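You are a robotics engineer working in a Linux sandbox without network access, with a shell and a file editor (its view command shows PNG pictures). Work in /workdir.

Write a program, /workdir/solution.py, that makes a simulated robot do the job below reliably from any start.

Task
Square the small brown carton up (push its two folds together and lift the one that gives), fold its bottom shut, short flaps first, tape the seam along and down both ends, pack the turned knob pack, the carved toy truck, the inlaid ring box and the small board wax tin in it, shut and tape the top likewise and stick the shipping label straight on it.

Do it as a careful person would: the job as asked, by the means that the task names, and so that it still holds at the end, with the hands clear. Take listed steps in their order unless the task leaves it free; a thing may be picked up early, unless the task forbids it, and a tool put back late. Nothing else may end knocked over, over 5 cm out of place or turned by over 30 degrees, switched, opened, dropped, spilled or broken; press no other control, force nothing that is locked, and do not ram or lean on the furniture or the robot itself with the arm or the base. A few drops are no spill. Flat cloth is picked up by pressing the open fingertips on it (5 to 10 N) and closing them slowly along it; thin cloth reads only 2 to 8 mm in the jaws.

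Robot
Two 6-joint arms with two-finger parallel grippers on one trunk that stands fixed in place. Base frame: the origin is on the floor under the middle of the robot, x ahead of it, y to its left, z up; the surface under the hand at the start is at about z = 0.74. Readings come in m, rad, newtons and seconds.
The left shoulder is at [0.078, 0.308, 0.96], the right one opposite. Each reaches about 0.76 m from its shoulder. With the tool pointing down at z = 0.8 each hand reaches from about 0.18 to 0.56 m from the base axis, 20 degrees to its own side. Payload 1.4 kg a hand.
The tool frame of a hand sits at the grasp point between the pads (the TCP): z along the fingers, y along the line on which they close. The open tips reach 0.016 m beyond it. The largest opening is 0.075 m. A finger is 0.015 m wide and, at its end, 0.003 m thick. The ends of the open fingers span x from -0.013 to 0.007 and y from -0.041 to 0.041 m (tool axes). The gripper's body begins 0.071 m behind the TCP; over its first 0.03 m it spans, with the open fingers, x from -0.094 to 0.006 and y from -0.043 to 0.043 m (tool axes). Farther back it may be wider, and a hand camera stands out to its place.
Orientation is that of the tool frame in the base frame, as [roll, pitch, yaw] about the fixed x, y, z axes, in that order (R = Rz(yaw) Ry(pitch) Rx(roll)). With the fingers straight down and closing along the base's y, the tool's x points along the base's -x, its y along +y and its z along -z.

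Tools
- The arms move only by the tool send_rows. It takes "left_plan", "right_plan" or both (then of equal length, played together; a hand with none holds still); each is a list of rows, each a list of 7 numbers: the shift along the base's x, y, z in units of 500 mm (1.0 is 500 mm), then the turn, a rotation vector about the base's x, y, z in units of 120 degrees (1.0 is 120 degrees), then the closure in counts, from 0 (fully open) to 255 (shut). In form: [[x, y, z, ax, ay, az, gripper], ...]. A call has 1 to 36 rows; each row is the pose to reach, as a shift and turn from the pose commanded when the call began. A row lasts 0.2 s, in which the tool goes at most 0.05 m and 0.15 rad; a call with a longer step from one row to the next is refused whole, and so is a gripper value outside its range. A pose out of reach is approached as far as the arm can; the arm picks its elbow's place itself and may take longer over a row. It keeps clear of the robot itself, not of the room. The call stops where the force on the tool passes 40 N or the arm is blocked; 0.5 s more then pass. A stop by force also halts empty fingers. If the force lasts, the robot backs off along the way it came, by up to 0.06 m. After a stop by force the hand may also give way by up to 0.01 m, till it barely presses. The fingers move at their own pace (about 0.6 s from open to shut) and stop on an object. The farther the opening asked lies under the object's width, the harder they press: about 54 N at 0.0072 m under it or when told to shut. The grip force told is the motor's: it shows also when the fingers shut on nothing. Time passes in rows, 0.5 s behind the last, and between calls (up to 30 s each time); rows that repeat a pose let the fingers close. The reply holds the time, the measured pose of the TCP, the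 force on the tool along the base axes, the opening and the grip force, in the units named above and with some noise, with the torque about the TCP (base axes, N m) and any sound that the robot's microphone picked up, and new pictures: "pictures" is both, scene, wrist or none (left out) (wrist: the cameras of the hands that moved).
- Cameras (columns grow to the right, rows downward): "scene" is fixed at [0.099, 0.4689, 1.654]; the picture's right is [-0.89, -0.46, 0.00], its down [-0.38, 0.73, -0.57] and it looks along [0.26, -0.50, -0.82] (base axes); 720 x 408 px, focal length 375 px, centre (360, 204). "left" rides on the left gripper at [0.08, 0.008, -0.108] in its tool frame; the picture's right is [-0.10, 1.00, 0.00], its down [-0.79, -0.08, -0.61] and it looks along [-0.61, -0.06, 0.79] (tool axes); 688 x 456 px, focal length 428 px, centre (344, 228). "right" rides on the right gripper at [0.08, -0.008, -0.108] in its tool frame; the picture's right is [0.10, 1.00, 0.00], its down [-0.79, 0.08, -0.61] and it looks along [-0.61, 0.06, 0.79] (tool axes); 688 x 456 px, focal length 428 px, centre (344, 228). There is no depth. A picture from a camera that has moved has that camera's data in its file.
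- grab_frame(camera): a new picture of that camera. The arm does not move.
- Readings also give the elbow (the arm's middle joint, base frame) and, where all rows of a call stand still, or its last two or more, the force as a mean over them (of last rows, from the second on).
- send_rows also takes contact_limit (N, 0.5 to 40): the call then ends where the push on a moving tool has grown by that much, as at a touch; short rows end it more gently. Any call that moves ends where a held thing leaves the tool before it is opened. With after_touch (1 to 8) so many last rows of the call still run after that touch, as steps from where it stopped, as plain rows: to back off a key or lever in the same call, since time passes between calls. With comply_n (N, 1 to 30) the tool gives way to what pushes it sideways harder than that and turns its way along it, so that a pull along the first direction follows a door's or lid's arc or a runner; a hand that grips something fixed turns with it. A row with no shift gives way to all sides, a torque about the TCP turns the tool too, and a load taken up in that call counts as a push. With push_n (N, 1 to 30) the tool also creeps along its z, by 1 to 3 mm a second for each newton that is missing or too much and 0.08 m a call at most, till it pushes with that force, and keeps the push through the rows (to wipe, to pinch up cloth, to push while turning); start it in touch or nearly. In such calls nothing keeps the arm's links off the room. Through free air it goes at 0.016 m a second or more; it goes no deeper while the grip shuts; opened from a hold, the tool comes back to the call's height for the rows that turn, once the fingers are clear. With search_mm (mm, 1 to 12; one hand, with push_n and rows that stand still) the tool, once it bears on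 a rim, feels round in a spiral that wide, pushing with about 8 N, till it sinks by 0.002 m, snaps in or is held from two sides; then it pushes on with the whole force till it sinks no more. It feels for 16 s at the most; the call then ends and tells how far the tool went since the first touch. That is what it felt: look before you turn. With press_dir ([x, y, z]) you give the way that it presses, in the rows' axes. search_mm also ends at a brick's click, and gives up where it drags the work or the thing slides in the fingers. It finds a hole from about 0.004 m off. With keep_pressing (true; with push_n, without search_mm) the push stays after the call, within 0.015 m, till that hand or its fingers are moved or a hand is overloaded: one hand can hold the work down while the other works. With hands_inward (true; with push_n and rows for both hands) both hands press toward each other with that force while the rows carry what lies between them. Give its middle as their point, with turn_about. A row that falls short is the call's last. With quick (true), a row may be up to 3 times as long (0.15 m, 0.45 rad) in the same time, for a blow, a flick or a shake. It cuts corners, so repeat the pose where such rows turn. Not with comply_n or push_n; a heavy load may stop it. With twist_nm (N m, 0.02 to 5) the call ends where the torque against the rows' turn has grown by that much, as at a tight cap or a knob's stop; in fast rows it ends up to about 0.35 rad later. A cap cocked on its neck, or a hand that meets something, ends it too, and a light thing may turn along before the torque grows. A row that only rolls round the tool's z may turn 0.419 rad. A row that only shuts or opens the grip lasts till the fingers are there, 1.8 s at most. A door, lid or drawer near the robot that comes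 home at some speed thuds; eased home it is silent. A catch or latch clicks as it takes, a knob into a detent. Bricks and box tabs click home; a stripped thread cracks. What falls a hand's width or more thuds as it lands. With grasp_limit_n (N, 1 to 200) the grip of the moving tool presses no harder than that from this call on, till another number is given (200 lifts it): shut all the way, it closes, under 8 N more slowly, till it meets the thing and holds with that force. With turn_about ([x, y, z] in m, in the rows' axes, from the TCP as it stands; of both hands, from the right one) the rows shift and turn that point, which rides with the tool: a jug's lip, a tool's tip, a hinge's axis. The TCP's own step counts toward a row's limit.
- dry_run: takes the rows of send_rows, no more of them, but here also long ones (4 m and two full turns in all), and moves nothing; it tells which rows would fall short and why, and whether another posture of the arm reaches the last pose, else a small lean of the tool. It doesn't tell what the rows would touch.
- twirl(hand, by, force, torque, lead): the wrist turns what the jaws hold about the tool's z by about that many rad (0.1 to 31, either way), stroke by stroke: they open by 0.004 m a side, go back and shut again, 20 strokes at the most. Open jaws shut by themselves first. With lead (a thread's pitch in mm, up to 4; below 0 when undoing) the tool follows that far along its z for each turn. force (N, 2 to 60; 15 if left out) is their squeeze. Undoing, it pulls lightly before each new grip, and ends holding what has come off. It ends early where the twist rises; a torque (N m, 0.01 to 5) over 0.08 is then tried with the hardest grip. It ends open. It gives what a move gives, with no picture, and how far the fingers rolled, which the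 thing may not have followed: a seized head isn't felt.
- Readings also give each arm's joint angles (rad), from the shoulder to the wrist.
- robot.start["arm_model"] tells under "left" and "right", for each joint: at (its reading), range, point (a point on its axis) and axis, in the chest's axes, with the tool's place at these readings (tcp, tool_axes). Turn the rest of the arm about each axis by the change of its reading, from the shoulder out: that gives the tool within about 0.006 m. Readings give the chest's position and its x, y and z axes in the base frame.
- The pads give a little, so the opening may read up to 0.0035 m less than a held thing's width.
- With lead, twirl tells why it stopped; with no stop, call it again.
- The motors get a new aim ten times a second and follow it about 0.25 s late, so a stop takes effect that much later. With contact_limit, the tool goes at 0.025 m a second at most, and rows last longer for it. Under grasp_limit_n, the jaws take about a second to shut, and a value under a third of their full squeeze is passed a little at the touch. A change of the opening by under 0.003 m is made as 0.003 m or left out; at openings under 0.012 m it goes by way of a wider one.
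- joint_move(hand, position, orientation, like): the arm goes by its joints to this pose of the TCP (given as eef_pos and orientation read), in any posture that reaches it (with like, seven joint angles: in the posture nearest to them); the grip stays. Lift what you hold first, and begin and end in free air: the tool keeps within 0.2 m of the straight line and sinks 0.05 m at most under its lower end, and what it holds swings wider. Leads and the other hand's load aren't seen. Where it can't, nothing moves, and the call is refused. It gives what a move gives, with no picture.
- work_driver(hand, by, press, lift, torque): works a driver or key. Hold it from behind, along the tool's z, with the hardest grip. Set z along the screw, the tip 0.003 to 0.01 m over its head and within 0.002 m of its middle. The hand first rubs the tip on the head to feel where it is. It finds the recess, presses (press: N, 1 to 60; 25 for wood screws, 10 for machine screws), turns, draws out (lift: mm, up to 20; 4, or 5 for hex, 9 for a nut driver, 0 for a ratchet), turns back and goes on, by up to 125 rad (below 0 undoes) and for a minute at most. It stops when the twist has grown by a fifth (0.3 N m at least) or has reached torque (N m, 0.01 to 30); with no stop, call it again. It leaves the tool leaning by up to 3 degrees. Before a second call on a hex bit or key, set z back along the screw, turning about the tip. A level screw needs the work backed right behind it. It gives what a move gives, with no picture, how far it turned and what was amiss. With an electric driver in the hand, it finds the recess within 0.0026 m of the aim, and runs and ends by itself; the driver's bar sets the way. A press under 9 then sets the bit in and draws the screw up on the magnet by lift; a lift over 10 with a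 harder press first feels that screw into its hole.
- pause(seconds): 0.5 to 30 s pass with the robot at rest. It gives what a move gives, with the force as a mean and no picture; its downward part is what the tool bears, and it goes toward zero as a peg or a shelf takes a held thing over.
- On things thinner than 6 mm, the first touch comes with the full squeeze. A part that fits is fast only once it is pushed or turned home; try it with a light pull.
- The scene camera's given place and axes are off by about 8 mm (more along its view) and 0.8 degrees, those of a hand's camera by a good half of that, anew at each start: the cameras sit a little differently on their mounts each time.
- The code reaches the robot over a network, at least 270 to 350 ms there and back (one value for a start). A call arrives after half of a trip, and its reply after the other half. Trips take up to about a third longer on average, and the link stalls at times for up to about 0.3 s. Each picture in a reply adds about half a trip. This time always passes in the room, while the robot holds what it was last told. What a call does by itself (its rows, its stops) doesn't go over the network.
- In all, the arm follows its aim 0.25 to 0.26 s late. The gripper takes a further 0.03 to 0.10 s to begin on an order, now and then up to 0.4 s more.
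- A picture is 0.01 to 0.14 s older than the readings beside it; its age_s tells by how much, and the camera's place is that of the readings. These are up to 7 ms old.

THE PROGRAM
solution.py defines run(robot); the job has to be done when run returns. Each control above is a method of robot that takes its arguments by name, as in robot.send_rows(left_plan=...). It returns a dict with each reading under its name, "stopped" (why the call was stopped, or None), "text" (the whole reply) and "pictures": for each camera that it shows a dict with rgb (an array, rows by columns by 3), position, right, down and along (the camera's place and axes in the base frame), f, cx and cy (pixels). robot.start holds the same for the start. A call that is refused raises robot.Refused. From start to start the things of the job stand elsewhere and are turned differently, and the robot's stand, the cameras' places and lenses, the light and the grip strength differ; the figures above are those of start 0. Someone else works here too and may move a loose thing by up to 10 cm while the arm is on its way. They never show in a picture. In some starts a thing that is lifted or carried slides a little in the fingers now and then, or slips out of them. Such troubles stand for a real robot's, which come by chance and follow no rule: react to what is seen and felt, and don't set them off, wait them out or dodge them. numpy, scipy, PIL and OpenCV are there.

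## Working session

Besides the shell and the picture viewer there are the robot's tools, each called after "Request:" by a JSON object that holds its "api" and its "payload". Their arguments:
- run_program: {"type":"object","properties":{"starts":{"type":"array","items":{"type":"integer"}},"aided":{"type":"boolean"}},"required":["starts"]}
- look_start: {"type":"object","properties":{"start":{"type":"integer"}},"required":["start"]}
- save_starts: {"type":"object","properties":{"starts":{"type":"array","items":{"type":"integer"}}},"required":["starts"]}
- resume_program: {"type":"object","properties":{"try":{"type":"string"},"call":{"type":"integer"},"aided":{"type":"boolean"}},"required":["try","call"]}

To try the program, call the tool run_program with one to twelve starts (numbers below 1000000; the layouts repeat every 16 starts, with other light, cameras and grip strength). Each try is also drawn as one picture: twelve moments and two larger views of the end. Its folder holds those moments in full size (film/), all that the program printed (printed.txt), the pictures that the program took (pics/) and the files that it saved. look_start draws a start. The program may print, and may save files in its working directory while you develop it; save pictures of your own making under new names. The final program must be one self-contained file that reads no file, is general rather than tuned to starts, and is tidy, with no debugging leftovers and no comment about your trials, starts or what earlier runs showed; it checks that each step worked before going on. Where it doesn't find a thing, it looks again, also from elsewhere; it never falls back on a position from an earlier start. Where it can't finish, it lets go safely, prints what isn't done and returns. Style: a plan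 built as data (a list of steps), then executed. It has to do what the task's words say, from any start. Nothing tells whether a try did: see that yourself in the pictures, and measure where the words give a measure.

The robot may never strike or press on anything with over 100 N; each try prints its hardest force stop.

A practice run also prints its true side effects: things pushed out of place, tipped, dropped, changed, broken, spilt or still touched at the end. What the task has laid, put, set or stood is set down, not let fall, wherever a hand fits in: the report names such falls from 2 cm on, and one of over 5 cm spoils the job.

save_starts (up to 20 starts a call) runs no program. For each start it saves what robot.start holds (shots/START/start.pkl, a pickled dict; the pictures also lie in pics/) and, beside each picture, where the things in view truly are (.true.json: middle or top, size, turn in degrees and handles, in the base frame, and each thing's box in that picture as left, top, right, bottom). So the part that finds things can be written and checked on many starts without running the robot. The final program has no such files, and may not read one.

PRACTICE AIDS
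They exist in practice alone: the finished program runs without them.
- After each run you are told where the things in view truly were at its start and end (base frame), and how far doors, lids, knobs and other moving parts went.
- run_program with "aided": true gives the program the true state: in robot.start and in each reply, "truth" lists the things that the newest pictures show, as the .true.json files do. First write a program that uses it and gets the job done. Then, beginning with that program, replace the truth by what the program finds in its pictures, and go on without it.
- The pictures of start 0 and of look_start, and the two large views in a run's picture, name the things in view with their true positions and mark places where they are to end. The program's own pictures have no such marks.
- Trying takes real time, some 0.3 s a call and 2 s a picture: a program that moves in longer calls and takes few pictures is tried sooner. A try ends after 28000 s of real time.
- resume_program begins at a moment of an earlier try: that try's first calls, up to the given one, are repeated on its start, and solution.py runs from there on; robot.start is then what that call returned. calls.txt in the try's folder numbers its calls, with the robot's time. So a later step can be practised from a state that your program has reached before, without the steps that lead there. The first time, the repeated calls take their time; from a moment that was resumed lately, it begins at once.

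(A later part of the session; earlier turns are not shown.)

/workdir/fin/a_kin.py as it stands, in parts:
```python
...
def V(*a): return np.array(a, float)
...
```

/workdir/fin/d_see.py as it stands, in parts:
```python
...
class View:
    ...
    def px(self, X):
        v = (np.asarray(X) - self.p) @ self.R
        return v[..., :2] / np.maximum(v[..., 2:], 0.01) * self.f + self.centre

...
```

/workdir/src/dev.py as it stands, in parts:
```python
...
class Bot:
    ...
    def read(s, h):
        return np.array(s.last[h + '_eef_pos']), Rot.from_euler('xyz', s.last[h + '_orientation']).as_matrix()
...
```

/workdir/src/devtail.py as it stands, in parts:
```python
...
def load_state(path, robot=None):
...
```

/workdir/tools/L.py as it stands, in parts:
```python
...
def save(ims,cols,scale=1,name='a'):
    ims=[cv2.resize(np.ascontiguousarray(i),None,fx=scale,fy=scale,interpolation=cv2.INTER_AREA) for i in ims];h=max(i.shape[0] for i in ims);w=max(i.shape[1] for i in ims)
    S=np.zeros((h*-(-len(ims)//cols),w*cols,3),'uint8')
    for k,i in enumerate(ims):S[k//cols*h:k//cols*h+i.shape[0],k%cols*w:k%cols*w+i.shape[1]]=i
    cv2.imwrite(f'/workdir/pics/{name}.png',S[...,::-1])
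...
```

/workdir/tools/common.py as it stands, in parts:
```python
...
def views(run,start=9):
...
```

```bash
cd /workdir && cat > /tmp/w9.py <<'E'
exec(open('/workdir/tools/L.py').read())
ims=[]
for s in (26,27,28,30,32):
    p=cv2.imread(f'/workdir/runs/099_start{s}/peek.png')[...,::-1]
    ims+=[p[:228,:344],p[:228,344:688]]
    job=load_state(f'/workdir/runs/099_start{s}/s19.pkl');t=job.T['shipping label'];c=V(*t['centre'])
    for v in job.views[:2]:
        x,y=v.px(c).astype(int);x=np.clip(x,172,688-172);y=np.clip(y,114,456-114);ims.append(v.rgb[y-114:y+114,x-172:x+172])
save(ims,4)
E
python3 /tmp/w9.py; for s in 26 27 28 30 32; do echo == $s; grep -E 'label lies|tape \[|TROUBLE|NOTE stop' runs/099_start$s/log.txt | cut -c1-130; grep -E 'layout' runs/099_start$s/log.txt;  grep -B1 '^7 lay' runs/099_start$s/log.txt | head -1; done
```

```text
== 26
  #75 NOTE stopped in row 3 (right hand): the arm was blocked (hand on something outside); the comman []
  TROUBLE #75 square: stopped in row 3 (right hand): the arm was blocked (hand on something outside)
  tape [0.67 0.66 0.67 0.70 0.66] bb=90 fb=90 lb=92 lW=88 rb=91 c[368 -122 866]-43/90
  tape [0.70 0.73 0.71 0.71 0.67] bt=90 ft=90 lt=90 lW=89 rt=90 c[478 -29 792]-45/90
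  label lies [-60.2 1.5 107.8 0.9 0.3] 1.00
  layout [442 -122 -69] [415 -87 -42] [431 -71 -82] [429 -65 -89] [0.3]
  see #372 [432 -64 -88] 0.78 n5 sk90 [1 -1 -0 3] err[4 -10 0]-1
== 27
  tape [0.33 0.64 0.66 0.69 0.65] bb=90 fb=90 lb=91 lW=90 rb=91 c[323 -145 866]-46/90
  TROUBLE #588 fold_long: a long flap does not stay folded
  TROUBLE #645 fold_long: a long flap does not stay folded
  tape [0.45 0.62 0.64 0.69 0.70] bt=90 ft=90 lt=90 lW=90 rt=90 c[427 -43 792]-39/90
  TROUBLE #806 label: the label cannot be taken
  label lies [-60.5 -6.3 107.7 0.3 0.2] 0.96
  layout [460 -239 -112] [402 -89 -44] [396 -95 -87] [373 -100 -91] [9.8 5.5 1.3]
  see #315 [368 -99 -90] 0.84 n5 sk90 [-0 1 6 0] err[-4 12 0]1
== 28
  tape [0.67 0.67 0.67 0.69 0.70] bb=90 fb=90 lb=91 lW=89 rb=92 c[351 -141 866]-48/90
  TROUBLE #629 fold_long: a long flap does not stay folded
  tape [0.68 0.69 0.69 0.69 0.69] bt=90 ft=90 lt=91 lW=89 rt=91 c[478 -49 792]-53/90
  #756 NOTE stopped in row 5 (right hand): the force on the tool passed its limit at 40 N (the reading []
  #810 NOTE stopped in row 4 (right hand): the force on the tool passed its limit at 40 N (the reading []
  label lies [-56.4 -1.9 107.8 -2.2 0.2] 0.84
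  layout [464 -176 -81] [409 -102 -45] [422 -111 -87] [420 -116 -94] [1.7]
  see #350 [413 -114 -93] 0.84 n5 sk90 [1 -2 1 1] err[1 -7 0]-0
== 30
  tape [0.67 0.66 0.68 0.70 0.71] bb=90 fb=90 lb=91 lW=90 rb=92 c[344 -136 866]-43/90
  TROUBLE #622 fold_long: a long flap does not stay folded
  tape [0.67 0.69 0.70 0.71 0.71] bt=90 ft=90 lt=90 lW=90 rt=90 c[455 -27 792]-43/90
  #760 NOTE stopped in row 5 (right hand): the force on the tool passed its limit at 40 N (the reading []
  label lies [-55.5 -2.5 107.9 -1.1 -0.1] 0.99
  layout [450 -94 -90] [409 -90 -43] [438 -58 -79] [454 -49 -91] [1.3]
  see #344 [443 -46 -92] 0.77 n5 sk90 [-1 -2 -1 3] err[-3 -7 0]-0
== 32
  tape [0.47 0.64 0.64 0.66 0.70] bb=90 fb=90 lb=91 lW=87 rb=93 c[351 -131 866]-41/90
  TROUBLE #547 fold_long: the left hand was stopped on its way
  tape [0.16 0.62 0.61 0.63 0.63] bt=90 ft=90 lt=90 lW=89 rt=90 c[461 -28 792]-45/90
  #685 NOTE stopped in row 4 (right hand): the force on the tool passed its limit at 40 N (the reading []
  label lies [-59.9 -8.6 107.9 0.6 -0.0] 1.00
  layout [444 -96 -70] [411 -77 -41] [432 -61 -78] [438 -58 -89] [1.3]
  see #323 [440 -53 -87] 0.78 n5 sk90 [-0 2 -3 5] err[-3 5 0]2
```

View /workdir/pics/a.png

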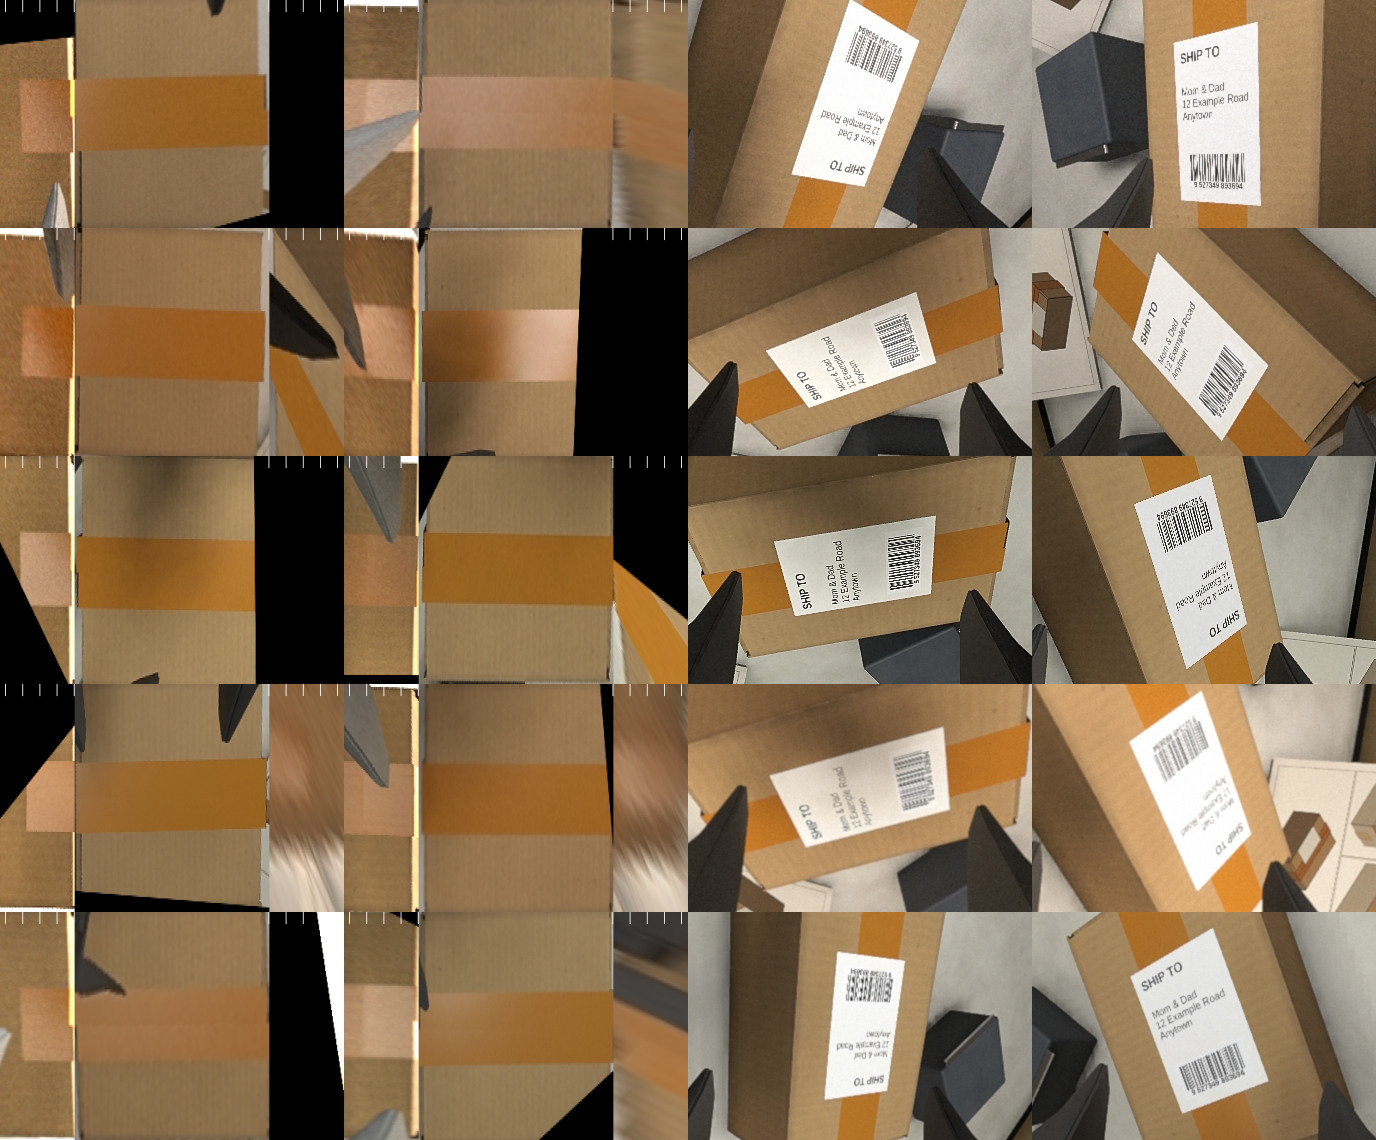

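```bash
cd /workdir && sed -n '466,500p' runs/099_start41/calls.txt | cut -c1-100 | awk '{printf "%s %s %s; ", $1,$2,$4}'; echo; ls runs/099_start41/pics/*.png | xargs -n1 basename | awk -F_ '$1>500 && $1<640' | tr '\n' ' '; grep -n -A6 'ring #454' runs/099_start41/log.txt | cut -c1-200
```

```text
466 1178.0 send_rows; 467 1179.8 send_rows; 468 1181.4 send_rows; 469 1183.2 send_rows; 470 1186.4 send_rows; 471 1193.7 send_rows; 472 1194.0 grab_frame; 473 1202.7 send_rows; 474 1205.5 send_rows; 475 1205.9 grab_frame; 476 1209.0 send_rows; 477 1209.4 grab_frame; 478 1213.4 send_rows; 479 1213.8 grab_frame; 480 1218.1 send_rows; 481 1226.9 send_rows; 482 1228.2 send_rows; 483 1229.4 joint_move; 484 1232.1 send_rows; 485 1232.5 grab_frame; 486 1234.4 send_rows; 487 1235.7 send_rows; 488 1238.1 send_rows; 489 1239.6 send_rows; 490 1241.5 send_rows; 491 1243.1 send_rows; 492 1243.5 grab_frame; 493 1250.8 send_rows; 494 1251.2 grab_frame; 495 1254.4 send_rows; 496 1254.8 grab_frame; 497 1259.9 send_rows; 498 1260.3 grab_frame; 499 1264.5 send_rows; 500 1272.1 send_rows; 
501_right.png 502_scene.png 506_left.png 520_right.png 524_scene.png 526_left.png 528_left.png 534_right.png 541_right.png 543_scene.png 545_left.png 547_left.png 550_right.png 557_right.png 559_scene.png 561_left.png 563_left.png 566_right.png 572_right.png 574_scene.png 576_left.png 578_left.png 583_left.png 586_left.png 588_right.png 590_right.png 591_scene.png 594_right.png 596_scene.png 598_left.png 600_left.png 604_right.png 610_right.png 612_scene.png 614_left.png 617_left.png 620_right.png 637_right.png 639_right.png 130:  ring #454 2.2 l30[410 158 -102][305 108 -120]
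131-  #482 NOTE None ['right hand out of reach, approached as far as the arm can: row 2 (row 2: the arm would meet the other arm; short by 0.02']
132-  #483 realigned right
133-  TROUBLE #529 pack: the ring box cannot be picked up
134-  see #542 [405 -57 -40] 0.73 n5 sk90 [-0 3 -1 3] err[-12 5 2]3
135-  ring box miss [1 0 3]
136-  see #591 [404 -61 -40] 0.86 n3 sk90 [2 3 4 0] err[-10 3 2]2
```

```bash
cd /workdir && wc -l fin/*.py && cat fin/a_kin.py fin/b_bot.py
```

```text
   206 fin/a_kin.py
   241 fin/b_bot.py
    84 fin/c_things.py
   266 fin/d_see.py
   169 fin/e_find.py
   365 fin/f_holds.py
   183 fin/g_job.py
   160 fin/h_carry.py
   156 fin/i_carton.py
   134 fin/j_seal.py
    93 fin/k_pack.py
    91 fin/l_label.py
    63 fin/z_plan.py
  2211 total
"""Squares up a flat carton, shuts and tapes its bottom, packs it, shuts and tapes its top and labels it.

The work is listed in PLAN at the end of the file. Lengths are metres in the base frame. Places on a
thing are millimetres in that thing's Frame, and angles that are written out are degrees.
"""
import contextlib
import copy
import itertools
import math

import cv2
import numpy as np
from numpy.linalg import norm
from scipy.optimize import least_squares
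from scipy.spatial.transform import Rotation

rad, deg = math.radians, math.degrees


class Trouble(Exception):
    """A step cannot go on."""


# ---------------------------------------------------------------- geometry

def V(*a): return np.array(a, float)
def unit(v): return np.asarray(v, float) / norm(v)
def rotv(v): return cv2.Rodrigues(np.asarray(v, float))[0]
def logR(R): return Rotation.from_matrix(R).as_rotvec()
def sin(a): return math.sin(rad(a))
def cos(a): return math.cos(rad(a))
def heading(v): return deg(math.atan2(v[1], v[0]))
def wrap(a, period=360): return (a + period / 2) % period - period / 2
def Rx(a): c, s = cos(a), sin(a); return np.array([[1, 0, 0], [0, c, -s], [0, s, c]])
def Ry(a): c, s = cos(a), sin(a); return np.array([[c, 0, s], [0, 1, 0], [-s, 0, c]])
def Rz(a): c, s = cos(a), sin(a); return np.array([[c, -s, 0], [s, c, 0], [0, 0, 1]])


TABLE = 0.74
ZERO, UP, LEVEL = V(0, 0, 0), V(0, 0, 1), np.eye(3)
DOWN = np.diag(V(-1, 1, -1))
SIGNS = np.array(list(itertools.product((-1, 1), repeat=3)), float)
BALL = np.array([unit(v) for v in itertools.product((-1, 0, 1), repeat=3) if any(v)])


class Frame:
    """A place and a turn. Called with millimetres along its axes, it gives that point in the base frame."""

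    def __init__(self, origin, R): self.origin, self.R = V(*origin), R
    def __call__(self, x=0, y=0, z=0): return self.origin + self.R @ V(x, y, z) / 1000
    def along(self, x=0, y=0, z=0): return self.R @ V(x, y, z)
    def local(self, p): return (p - self.origin) @ self.R * 1000
    def box(self, middle, size, turn=LEVEL): return self(*middle), self.R @ turn, V(*size) / 2000
    def spot(self): return V(*self.origin[:2], heading(self.R[:, 0]))


def on_table(x, y, yaw=0): return Frame((x, y, TABLE), Rz(yaw))
def shifted(spot, x=0, y=0, turn=0): return V(*on_table(*spot)(x, y)[:2], spot[2] + turn)


def corners(boxes):
    """The eight corners of each box. A box is its middle, its axes and its half sizes."""
    return np.array([c + (SIGNS * h) @ A.T for c, A, h in boxes])


def outside(X, half):
    """The signed distance of points from a box about the origin."""
    d = np.abs(X) - half
    return np.sqrt((np.maximum(d, 0) ** 2).sum(-1)) + np.minimum(d.max(-1), 0)


def distance(X, boxes):
    """How far each point stays from the nearest of the boxes."""
    if not boxes: return np.ones(len(X))
    c, A, h = map(np.array, zip(*boxes))
    return outside((X - c[:, None]) @ A, h[:, None]).min(0)


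def skin(boxes, gap=0.025):
    """Points along the edges of boxes."""
    return np.vstack([np.linspace(C[i], C[j], int(norm(C[i] - C[j]) / gap) + 2) for C in corners(boxes) for i, j in EDGES])


EDGES = [(i, j) for i in range(8) for j in range(i) if bin(i ^ j).count('1') == 1]

# ---------------------------------------------------------------- the arms

HANDS = ('left', 'right')
SIDE = {'left': 1, 'right': -1}
OTHER = {'left': 'right', 'right': 'left'}
Q_LOW = V(-2.583, -1.536, 0.035, -1.536, 0.035, -2.059)
Q_HIGH = V(3.019, 2.059, 3.054, 1.536, 3.107, 2.059)
UPPER, FORE, FORE_UP, WRIST = 0.264, math.hypot(0.245, 0.06), math.atan2(0.06, 0.245), 0.074
WRIST_TO_TCP = V(0.044, 0, 0.1663)
TIP = V(-0.002, 0, 0.016)                       # the end of the shut fingers, in the tool frame
FULL_SQUEEZE = 200
STIFF = V(65, 65, 65, 12, 10, 10)               # N m per rad by which a joint trails its aim
DRAG = V(4.5, 10, 8.5, 7.5, 6, 7) / 1000        # rad by which friction holds a joint back
SHELF = (V(-0.1, 0, 0.8335), LEVEL, V(0.265, 0.42, 0.0115))
MAST = (V(-0.3, 0, 0.8), LEVEL, V(0.268, 0.074, 0.45))
HULL = np.array([(x, side * y, z, r) for x, y, z, r in (      # the hand as the robot sees it when it keeps clear of itself
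    (-40, 0, -115, 25), (-112, 0, -128, 17), (-78, 47, -45, 13), (-8, 49, -37, 12), (-47, 71, -100, 10), (88, 0, -109, 16),
    (44, 0, -133, 9), (-49, 27, -5, 9), (3, 29, 13, 8)) for side in {1, -1 if y else 1}]) / 1000


def shoulder(hand): return V(0.06, 0.3 * SIDE[hand], 0.96)
def to_limits(q): return np.minimum(q - Q_LOW, Q_HIGH - q)


def tool(az=0, tilt=0, roll=0):
    """The tool leaning by tilt from straight down so that it points towards az, then rolled."""
    return Rz(az) @ Ry(-tilt) @ DOWN @ Rz(roll)


def chain(hand, q):
    """The tool's place and turn, and a point on each joint's axis with that axis."""
    s, base = SIDE[hand], shoulder(hand)
    Z = Rz(-s * deg(q[0])); start = base + Z[:, 0] * 0.02
    elbow = start + Z @ V(math.sin(q[1]), 0, math.cos(q[1])) * UPPER
    a = q[1] + q[2] - math.pi / 2
    wrist = elbow + Z @ V(math.cos(a - FORE_UP), 0, -math.sin(a - FORE_UP)) * FORE
    A = Z @ Ry(deg(a + q[3]) - 90); B = A @ Rx(s * (deg(q[4]) - 90)); R = B @ Rz(s * deg(q[5])) @ DOWN
    ball = wrist - A[:, 2] * WRIST
    return (ball + R @ WRIST_TO_TCP, R, np.array([base, start, elbow, wrist, ball, ball]),
            np.array([V(0, 0, -s), Z[:, 1], Z[:, 1], Z[:, 1], s * A[:, 0], s * B[:, 2]]))


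def fk(hand, q): return chain(hand, q)[:2]


def jacobian(hand, q, pt=ZERO):
    """How the tool point pt moves with each joint."""
    p, R, points, axes = chain(hand, q)
    return np.cross(axes, p + R @ pt - points).T


def ik(hand, p, R):
    """Joint angles, and the margin in rad to the nearest limit (negative: out of reach)."""
    s = SIDE[hand]; w = p - R @ WRIST_TO_TCP - shoulder(hand)
    yaw = math.atan2(w[1], w[0]); M = Rz(-deg(yaw)) @ R @ DOWN
    swing = -math.asin(max(-1, min(1, M[1, 2]))); pitch = math.atan2(M[0, 2], M[2, 2])
    x = math.hypot(w[0], w[1]) - 0.02 + WRIST * math.sin(pitch); z = w[2] + WRIST * math.cos(pitch)
    d = math.hypot(x, z)
    bend = math.acos(max(-1, min(1, (d * d - UPPER ** 2 - FORE ** 2) / (2 * UPPER * FORE))))
    lift = math.atan2(x, z) - math.atan2(FORE * math.sin(bend), UPPER + FORE * math.cos(bend))
    q = V(-s * yaw, lift, bend + FORE_UP, pitch - lift - bend - FORE_UP + math.pi, s * swing + math.pi / 2,
          s * math.atan2(M[1, 0], M[1, 1]))
    return q, min(to_limits(q).min(), (UPPER + FORE - d - 0.01) * 6)


def links(hand, q):
    """The arm without its hand as balls: their middles and radii. The last is the motor that juts out of the wrist."""
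    _, _, P, axes = chain(hand, q)
    middles = [P[2], 0.55 * P[2] + 0.45 * P[3], 0.22 * P[2] + 0.78 * P[3], P[3], P[4], P[4] + SIDE[hand] * axes[4] * 0.07]
    return np.array(middles), V(0.04, 0.05, 0.04, 0.045, 0.036, 0.038)


def balls(hand, q):
    """Arm and hand as the balls that the robot keeps clear of itself."""
    (p, R), (X, r) = fk(hand, q), links(hand, q)
    return np.vstack([X[:5], p + HULL[:, :3] @ R.T]), np.r_[r[:5], HULL[:, 3]]


def arm_room(hand, q, boxes):
    """How far each of an arm's links stays from the boxes."""
    X, r = links(hand, q)
    return distance(X, boxes) - r


def leeway(hand, X, r):
    """How far an arm's balls stay from the robot's own body, beyond the gap that the robot keeps."""
    post = outside(X - shoulder(hand) + UP * 0.08, UP * 0.08) - 0.057
    return (np.minimum(distance(X, [SHELF, MAST]), post) - r).min() - 0.011


def apart(X, r, Y, s):
    """How far two arms' balls stay from each other, beyond the gap that the robot keeps."""
    return (norm(X[:, None] - Y, axis=2) - r[:, None] - s).min() - 0.016


def finger_points(gap, side, backs=(0, 10, 20, 32, 44, 56, 70, 87)):
    """Points on the skin of one finger, these mm behind its end, in the tool frame."""
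    P = []
    for back in backs:
        flare = min(3 + 0.18 * min(back, 20) + 0.65 * max(back - 20, 0), 30)
        for x in np.linspace(-max(9, 8 + back * 0.98), 6, 2 + back // 20):
            P += [(x, side * (gap * 500 + y), 16 - back) for y in (0, flare)]
    return np.array(P) / 1000


PALM = np.array([(x, y, z) for z in (-71, -101) for x in np.linspace(-94, 6, 6) for y in (-43, -22, 0, 22, 43)]
                + [(-44 + 31 * cos(a), 31 * sin(a), z) for z in (-120, -145, -170) for a in range(0, 360, 45)]
                + [(x, 0, -128 + x / 8) for x in (0, 20, 40, 60)]
                + [(80 + x, y, -108 + z) for x in (-18, 18) for y in (-22, 22) for z in (-22, 8)]) / 1000
FINGER, FINGER_SIDE = np.vstack([finger_points(0, -1), finger_points(0, 1)]), np.repeat((-1, 1), len(finger_points(0, 1)))


def hand_points(gap):
    """Points on the skin of a hand, in the tool frame."""
    return np.vstack([FINGER + np.outer(FINGER_SIDE, V(0, gap / 2, 0)), PALM])


def counts(gap):
    """The closure that gives this opening, in mm."""
    return int(round(np.interp(gap, (0, 16.6, 27, 40, 45.6, 51, 61, 75), (255, 200, 160, 120, 100, 80, 50, 0))))

# ---------------------------------------------------------------- moving

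class Way:
    """A waypoint: the tool point pt at p, the tool turned to R, the fingers gap mm open, exerting the force F at pt.

    None keeps what is. With joints, the way there is straight in joint angles rather than in space.
    """

    def __init__(self, p=None, R=None, gap=None, F=ZERO, pt=TIP, joints=False):
        self.p, self.R, self.gap, self.F, self.pt, self.joints = p, R, gap, V(*F), pt, joints

    def but(self, **changes):
        other = copy.copy(self); vars(other).update(changes)
        return other

    def back(self, mm, up=0):
        """The same, drawn back along the tool and raised, without force."""
        return self.but(p=self.p + (UP * up - self.R[:, 2] * mm) / 1000, F=ZERO)

    def solve(self, hand): return ik(hand, self.p - self.R @ self.pt, self.R)


def joint_way(hand, q, gap=None): return Way(*fk(hand, q), gap, pt=ZERO, joints=True)


class Arm:
    """One arm: where it is meant to be, and the aim that puts it there in spite of soft joints and friction."""
    adrift = False                      # whether the robot's command may differ from the one last sent

    def __init__(self, hand, reply):
        self.hand = hand
        self.offset = np.zeros(6)       # true joint angles less the readings
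        self.take(reply); self.reset(); self.release()
        self.opening = 75 if self.gap > 70 else 0

    def take(self, reply):
        self.read = V(*reply[self.hand + '_eef_pos']), Rotation.from_euler('xyz', reply[self.hand + '_orientation']).as_matrix()
        self.q_read = ik(self.hand, *self.read)[0]
        self.gap = reply[self.hand + '_finger_gap'] * 1000

    def reset(self):
        self.sent, self.q = self.read, self.q_read + self.offset
        self.slip, self.trim, self.push = np.zeros((3, 6))

    def release(self):
        self.load = None                # where a held weight acts, in the tool frame, and that weight
        self.held = np.zeros((0, 3))    # points on a held thing, in the tool frame

    def holds(self): return self.load is not None and self.gap > 10

    def pose(self, pt=TIP):
        p, R = fk(self.hand, self.q_read + self.offset)
        return p + R @ pt, R

    def goal(self, pt=TIP):
        p, R = fk(self.hand, self.q)
        return Way(p + R @ pt, R, pt=pt)

    def give(self, q, pt, F): return jacobian(self.hand, q, pt).T @ F / STIFF

    def exerts(self, pt=TIP):
        """The force that the hand exerts at pt, from how far the joints trail their aim."""
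        q = self.q_read + self.offset
        trail = ik(self.hand, *self.sent)[0] - self.q_read - self.slip * DRAG
        if self.load: trail -= self.give(q, self.load[0], UP * self.load[1])
        return np.linalg.lstsq(jacobian(self.hand, q, pt).T / (STIFF * DRAG)[:, None], trail / DRAG, rcond=None)[0]

    def solve(self, p, R, pt):
        q = ik(self.hand, p - R @ pt, R)[0]
        if norm(fk(self.hand, q)[0] + R @ pt - p) > 1e-4 or to_limits(q - self.offset).min() < -0.03:
            raise Trouble(f'the {self.hand} arm cannot reach {np.round(p, 3)}')
        return q

    def ends(self, way):
        now = self.goal(way.pt)
        return now.p, now.R, now.p if way.p is None else way.p, now.R if way.R is None else way.R

    def count(self, way, step, turn):
        p0, R0, p1, R1 = self.ends(way)
        joints = abs(self.solve(p1, R1, way.pt) - self.q).max()
        return math.ceil(max(norm(p1 - p0) * 1000 / step, norm(logR(R1 @ R0.T)) / turn, joints / turn, 1) - 1e-6)

    def rows(self, way, n):
        p0, R0, p1, R1 = self.ends(way); turn = logR(R1 @ R0.T)
        q0, q1 = self.q, self.solve(p1, R1, way.pt)
        push0, push1 = self.push, self.give(q1, way.pt, way.F)
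        if way.gap is not None: self.opening = way.gap
        rows = []
        for k in np.arange(1, n + 1) / n:
            q = q0 + (q1 - q0) * k if way.joints else self.solve(p0 + (p1 - p0) * k, rotv(turn * k) @ R0, way.pt)
            self.slip = np.clip(self.slip + (q - self.q) / 0.003, -1, 1)
            self.trim = self.trim * np.exp(-abs(q - self.q) / 0.015)
            self.q, self.push = q, push0 + (push1 - push0) * k
            aim = q - self.offset + self.slip * DRAG + self.push + self.trim
            if self.load: aim += self.give(q, self.load[0], UP * self.load[1])
            rows.append((*fk(self.hand, np.clip(aim, Q_LOW + 0.008, Q_HIGH - 0.008)), counts(self.opening)))
        return rows


def clearance(hand, q, points, boxes):
    """How far an arm, with these points in its tool frame, stays from the table and the boxes."""
    p, R = fk(hand, q); P = p + points @ R.T
    return min(P[:, 2].min() - TABLE, distance(P, boxes).min(), arm_room(hand, q, boxes).min())


class Bot:
    """Both arms, and the calls that move them."""

    def __init__(self, robot):
        self.robot, self.reply = robot, robot.start
        self.arms = {hand: Arm(hand, robot.start) for hand in HANDS}
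        self.left, self.right = self.arms.values()
        self.rng, self.heard = np.random.default_rng(0), ''
        self.near, self.sides = 0.35, (-0.6, 0.3)       # the table's near edge (x), and its right and left edges (y)

    def call(self, name, **args):
        self.reply = getattr(self.robot, name)(**args)
        if 'left_eef_pos' in self.reply:
            for arm in self.arms.values(): arm.take(self.reply)
        self.heard += ''.join(line for line in self.reply.get('text', '').splitlines() if line.startswith('heard'))
        if self.reply.get('stopped'):
            for hand, arm in self.arms.items():
                arm.reset(); arm.adrift = False
                if f'({hand} hand): the held thing left' in self.reply['stopped']: arm.release()
        return self.reply

    def realign(self):
        """Rows are relative, so an arm whose rows have fallen short is told its pose anew."""
        for arm in filter(lambda arm: arm.adrift, self.arms.values()):
            with contextlib.suppress(self.robot.Refused):
                self.call('joint_move', hand=arm.hand, position=arm.sent[0].tolist(), like=list(self.reply[arm.hand + '_joint angles']),
                          orientation=Rotation.from_matrix(arm.sent[1]).as_euler('xyz').tolist())
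                arm.adrift = False

    def own_room(self, hand):
        """A function of an arm's posture: how far the robot reckons it to be from its body and from the other arm."""
        other = balls(OTHER[hand], ik(OTHER[hand], *self.arms[OTHER[hand]].sent)[0])

        def room(q):
            X, r = balls(hand, q - self.arms[hand].offset)
            return min(leeway(hand, X, r), apart(X, r, *other))
        return room

    def move(self, ways, step=30, turn=0.12, hold=0, **options):
        """Plays each hand's waypoints together, in rows of step mm. False where the robot stopped them."""
        ways = {self.arms[h]: w if isinstance(w, list) else [w] for h, w in ways.items()}
        rows, before = {a: [] for a in ways}, {a: dict(vars(a)) for a in ways}
        try:
            for k in range(max(map(len, ways.values()))):
                now = {a: w[k] for a, w in ways.items() if k < len(w)}
                n = max(a.count(w, step, turn) for a, w in now.items())
                for a in ways: rows[a] += a.rows(now[a], n) if a in now else rows[a][-1:] * n
        except Trouble:
            for a in ways: vars(a).update(before[a])
            raise
        short = [{a: (*a.sent, 0) for a in ways}]
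        for row in zip(*rows.values()):
            pairs = {a: (p0, R0, p - p0, logR(R @ R0.T), grip) for (a, (p0, R0, _)), (p, R, grip) in zip(short[-1].items(), row)}
            n = math.ceil(max(max(norm(d) / 0.048, norm(t) / 0.145, 0.001) for _, _, d, t, _ in pairs.values()))
            short += [{a: (p + d * j / n, rotv(t * j / n) @ R, grip) for a, (p, R, d, t, grip) in pairs.items()} for j in range(1, n + 1)]
        short = short[1:] + short[-1:] * hold
        for k in range(0, len(short), 36):
            part = short[k:k + 36]
            plans = {a.hand + '_plan': [[*map(float, (p - a.sent[0]) / 0.5), *map(float, logR(R @ a.sent[1].T) / rad(120)), grip]
                                        for p, R, grip in (row[a] for row in part)] for a in ways}
            self.call('send_rows', **plans, **options)
            if self.reply['stopped']: return False
            if 'out of reach' in self.reply['text']:
                for a in ways: a.reset(); a.adrift = True
                self.realign()
                return False
            for a in ways: a.sent = part[-1][a][:2]
        return True

    def play(self, ways, **options):
        """Like move, where the work cannot go on after a stop."""
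        if not self.move(ways, **options) and self.reply['stopped']: raise Trouble(self.reply['stopped'].split(';')[0])

    def settle(self, *hands, within=1.5, tries=2):
        """Takes out what is left between goal and readings, in free air."""
        for _ in range(tries):
            off = [a for a in map(self.arms.get, hands) if norm(a.pose()[0] - a.goal().p) > within / 1000]
            if not off: return
            for a in off:
                miss = a.q - a.q_read - a.offset
                miss *= abs(miss) > 0.002
                slip = np.where(miss == 0, a.slip, np.sign(miss))
                a.trim, a.slip = a.trim + miss * (0.5 + 0.5 * (slip * a.slip > 0.5)), slip
            self.move({a.hand: Way() for a in off}, hold=1)

    def route(self, hand, goal, gap, boxes, wanted):
        """Joint postures that lead a hand to the posture goal, clear of the boxes and of the other arm.

        What the hand holds stays over the table.
        """
        arm, own_room = self.arms[hand], self.own_room(hand)
        points = np.vstack([hand_points(gap / 1000), hand_points(arm.gap / 1000)[:len(FINGER)], arm.held])
        ends = [(fk(hand, q), V(clearance(hand, q, points, boxes) - 0.004, own_room(q) - 0.002)) for q in (arm.q, goal)]

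        def free(q):
            p = fk(hand, q)[0]
            need = np.min([(wanted, wanted - 0.015)] + [have + 0.15 * norm(p - p0) for (p0, _), have in ends], 0)
            over_table = not arm.load or p[0] > min(self.near + 0.06, *(p0[0] - 0.01 for (p0, _), _ in ends))
            return over_table and own_room(q) > need[1] and clearance(hand, q, points, boxes) > need[0]

        def open_between(a, b): return all(map(free, np.linspace(a, b, int(abs(b - a).max() / 0.045) + 3)[1:-1]))

        def shortened(path):
            k = next(k for k in range(len(path) - 1, 0, -1) if k == 1 or open_between(path[0], path[k]))
            return [path[k]] + (shortened(path[k:]) if k + 1 < len(path) else [])

        def guesses(k):
            """Postures about k from the ends of the way, or that far above it."""
            (p, R), _ = ends[self.rng.integers(2)]
            q, margin = ik(hand, p + (UP - R[:, 2] * self.rng.uniform() + self.rng.normal(size=3) * 0.5) * k, rotv(self.rng.normal(size=3) * k * 2) @ R)
            yield arm.q + (goal - arm.q) * np.clip(self.rng.uniform(-0.3, 1.3), 0, 1) + V(0, -2.2, self.rng.uniform(-1, 1), 0, 0, 0) * k
            if margin > 0.08: yield from (q, q + (goal - arm.q) * self.rng.uniform(-0.6, 0.6) * (self.rng.random(6) < 0.5))

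        if open_between(arm.q, goal): return [goal]
        trees = [[arm.q]], [[goal]]     # the free paths from each end
        for spread in np.linspace(0.02, 0.3, 300):
            for q in guesses(spread * self.rng.uniform(0.3, 1.5)):
                if to_limits(q - arm.offset).min() < 0.06 or not free(q): continue
                reached = []
                for paths in trees:
                    nearest = sorted(paths, key=lambda path: norm((path[-1] - q) * V(1, 1, 1, 0.6, 0.6, 0.4)))[:2]
                    path = next((path for path in nearest if open_between(path[-1], q)), None)
                    if path: paths.append(path + [q]); reached.append(path)
                if len(reached) == 2: return shortened(reached[0] + [q] + reached[1][::-1])
        raise Trouble(f'the {hand} hand finds no free way')

    def travel(self, hand, way, boxes, turn=0.13):
        """Takes a hand through free air to a waypoint, or as near to it as the robot lets it."""
        arm = self.arms[hand]; gap = arm.opening if way.gap is None else way.gap
        options = {} if arm.load else {'grasp_limit_n': FULL_SQUEEZE}
        for wanted in (0.025, 0.04, 0.055):
            path = self.route(hand, arm.solve(way.p, way.R, way.pt), gap, boxes, wanted)
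            if self.move({hand: [joint_way(hand, q, gap) for q in path]}, step=45, turn=turn, hold=1, **options): return self.realign()
            if self.reply['stopped']: break
            if norm(arm.pose(way.pt)[0] - way.p) < 0.015: return
        raise Trouble(f'the {hand} hand was stopped on its way')
```

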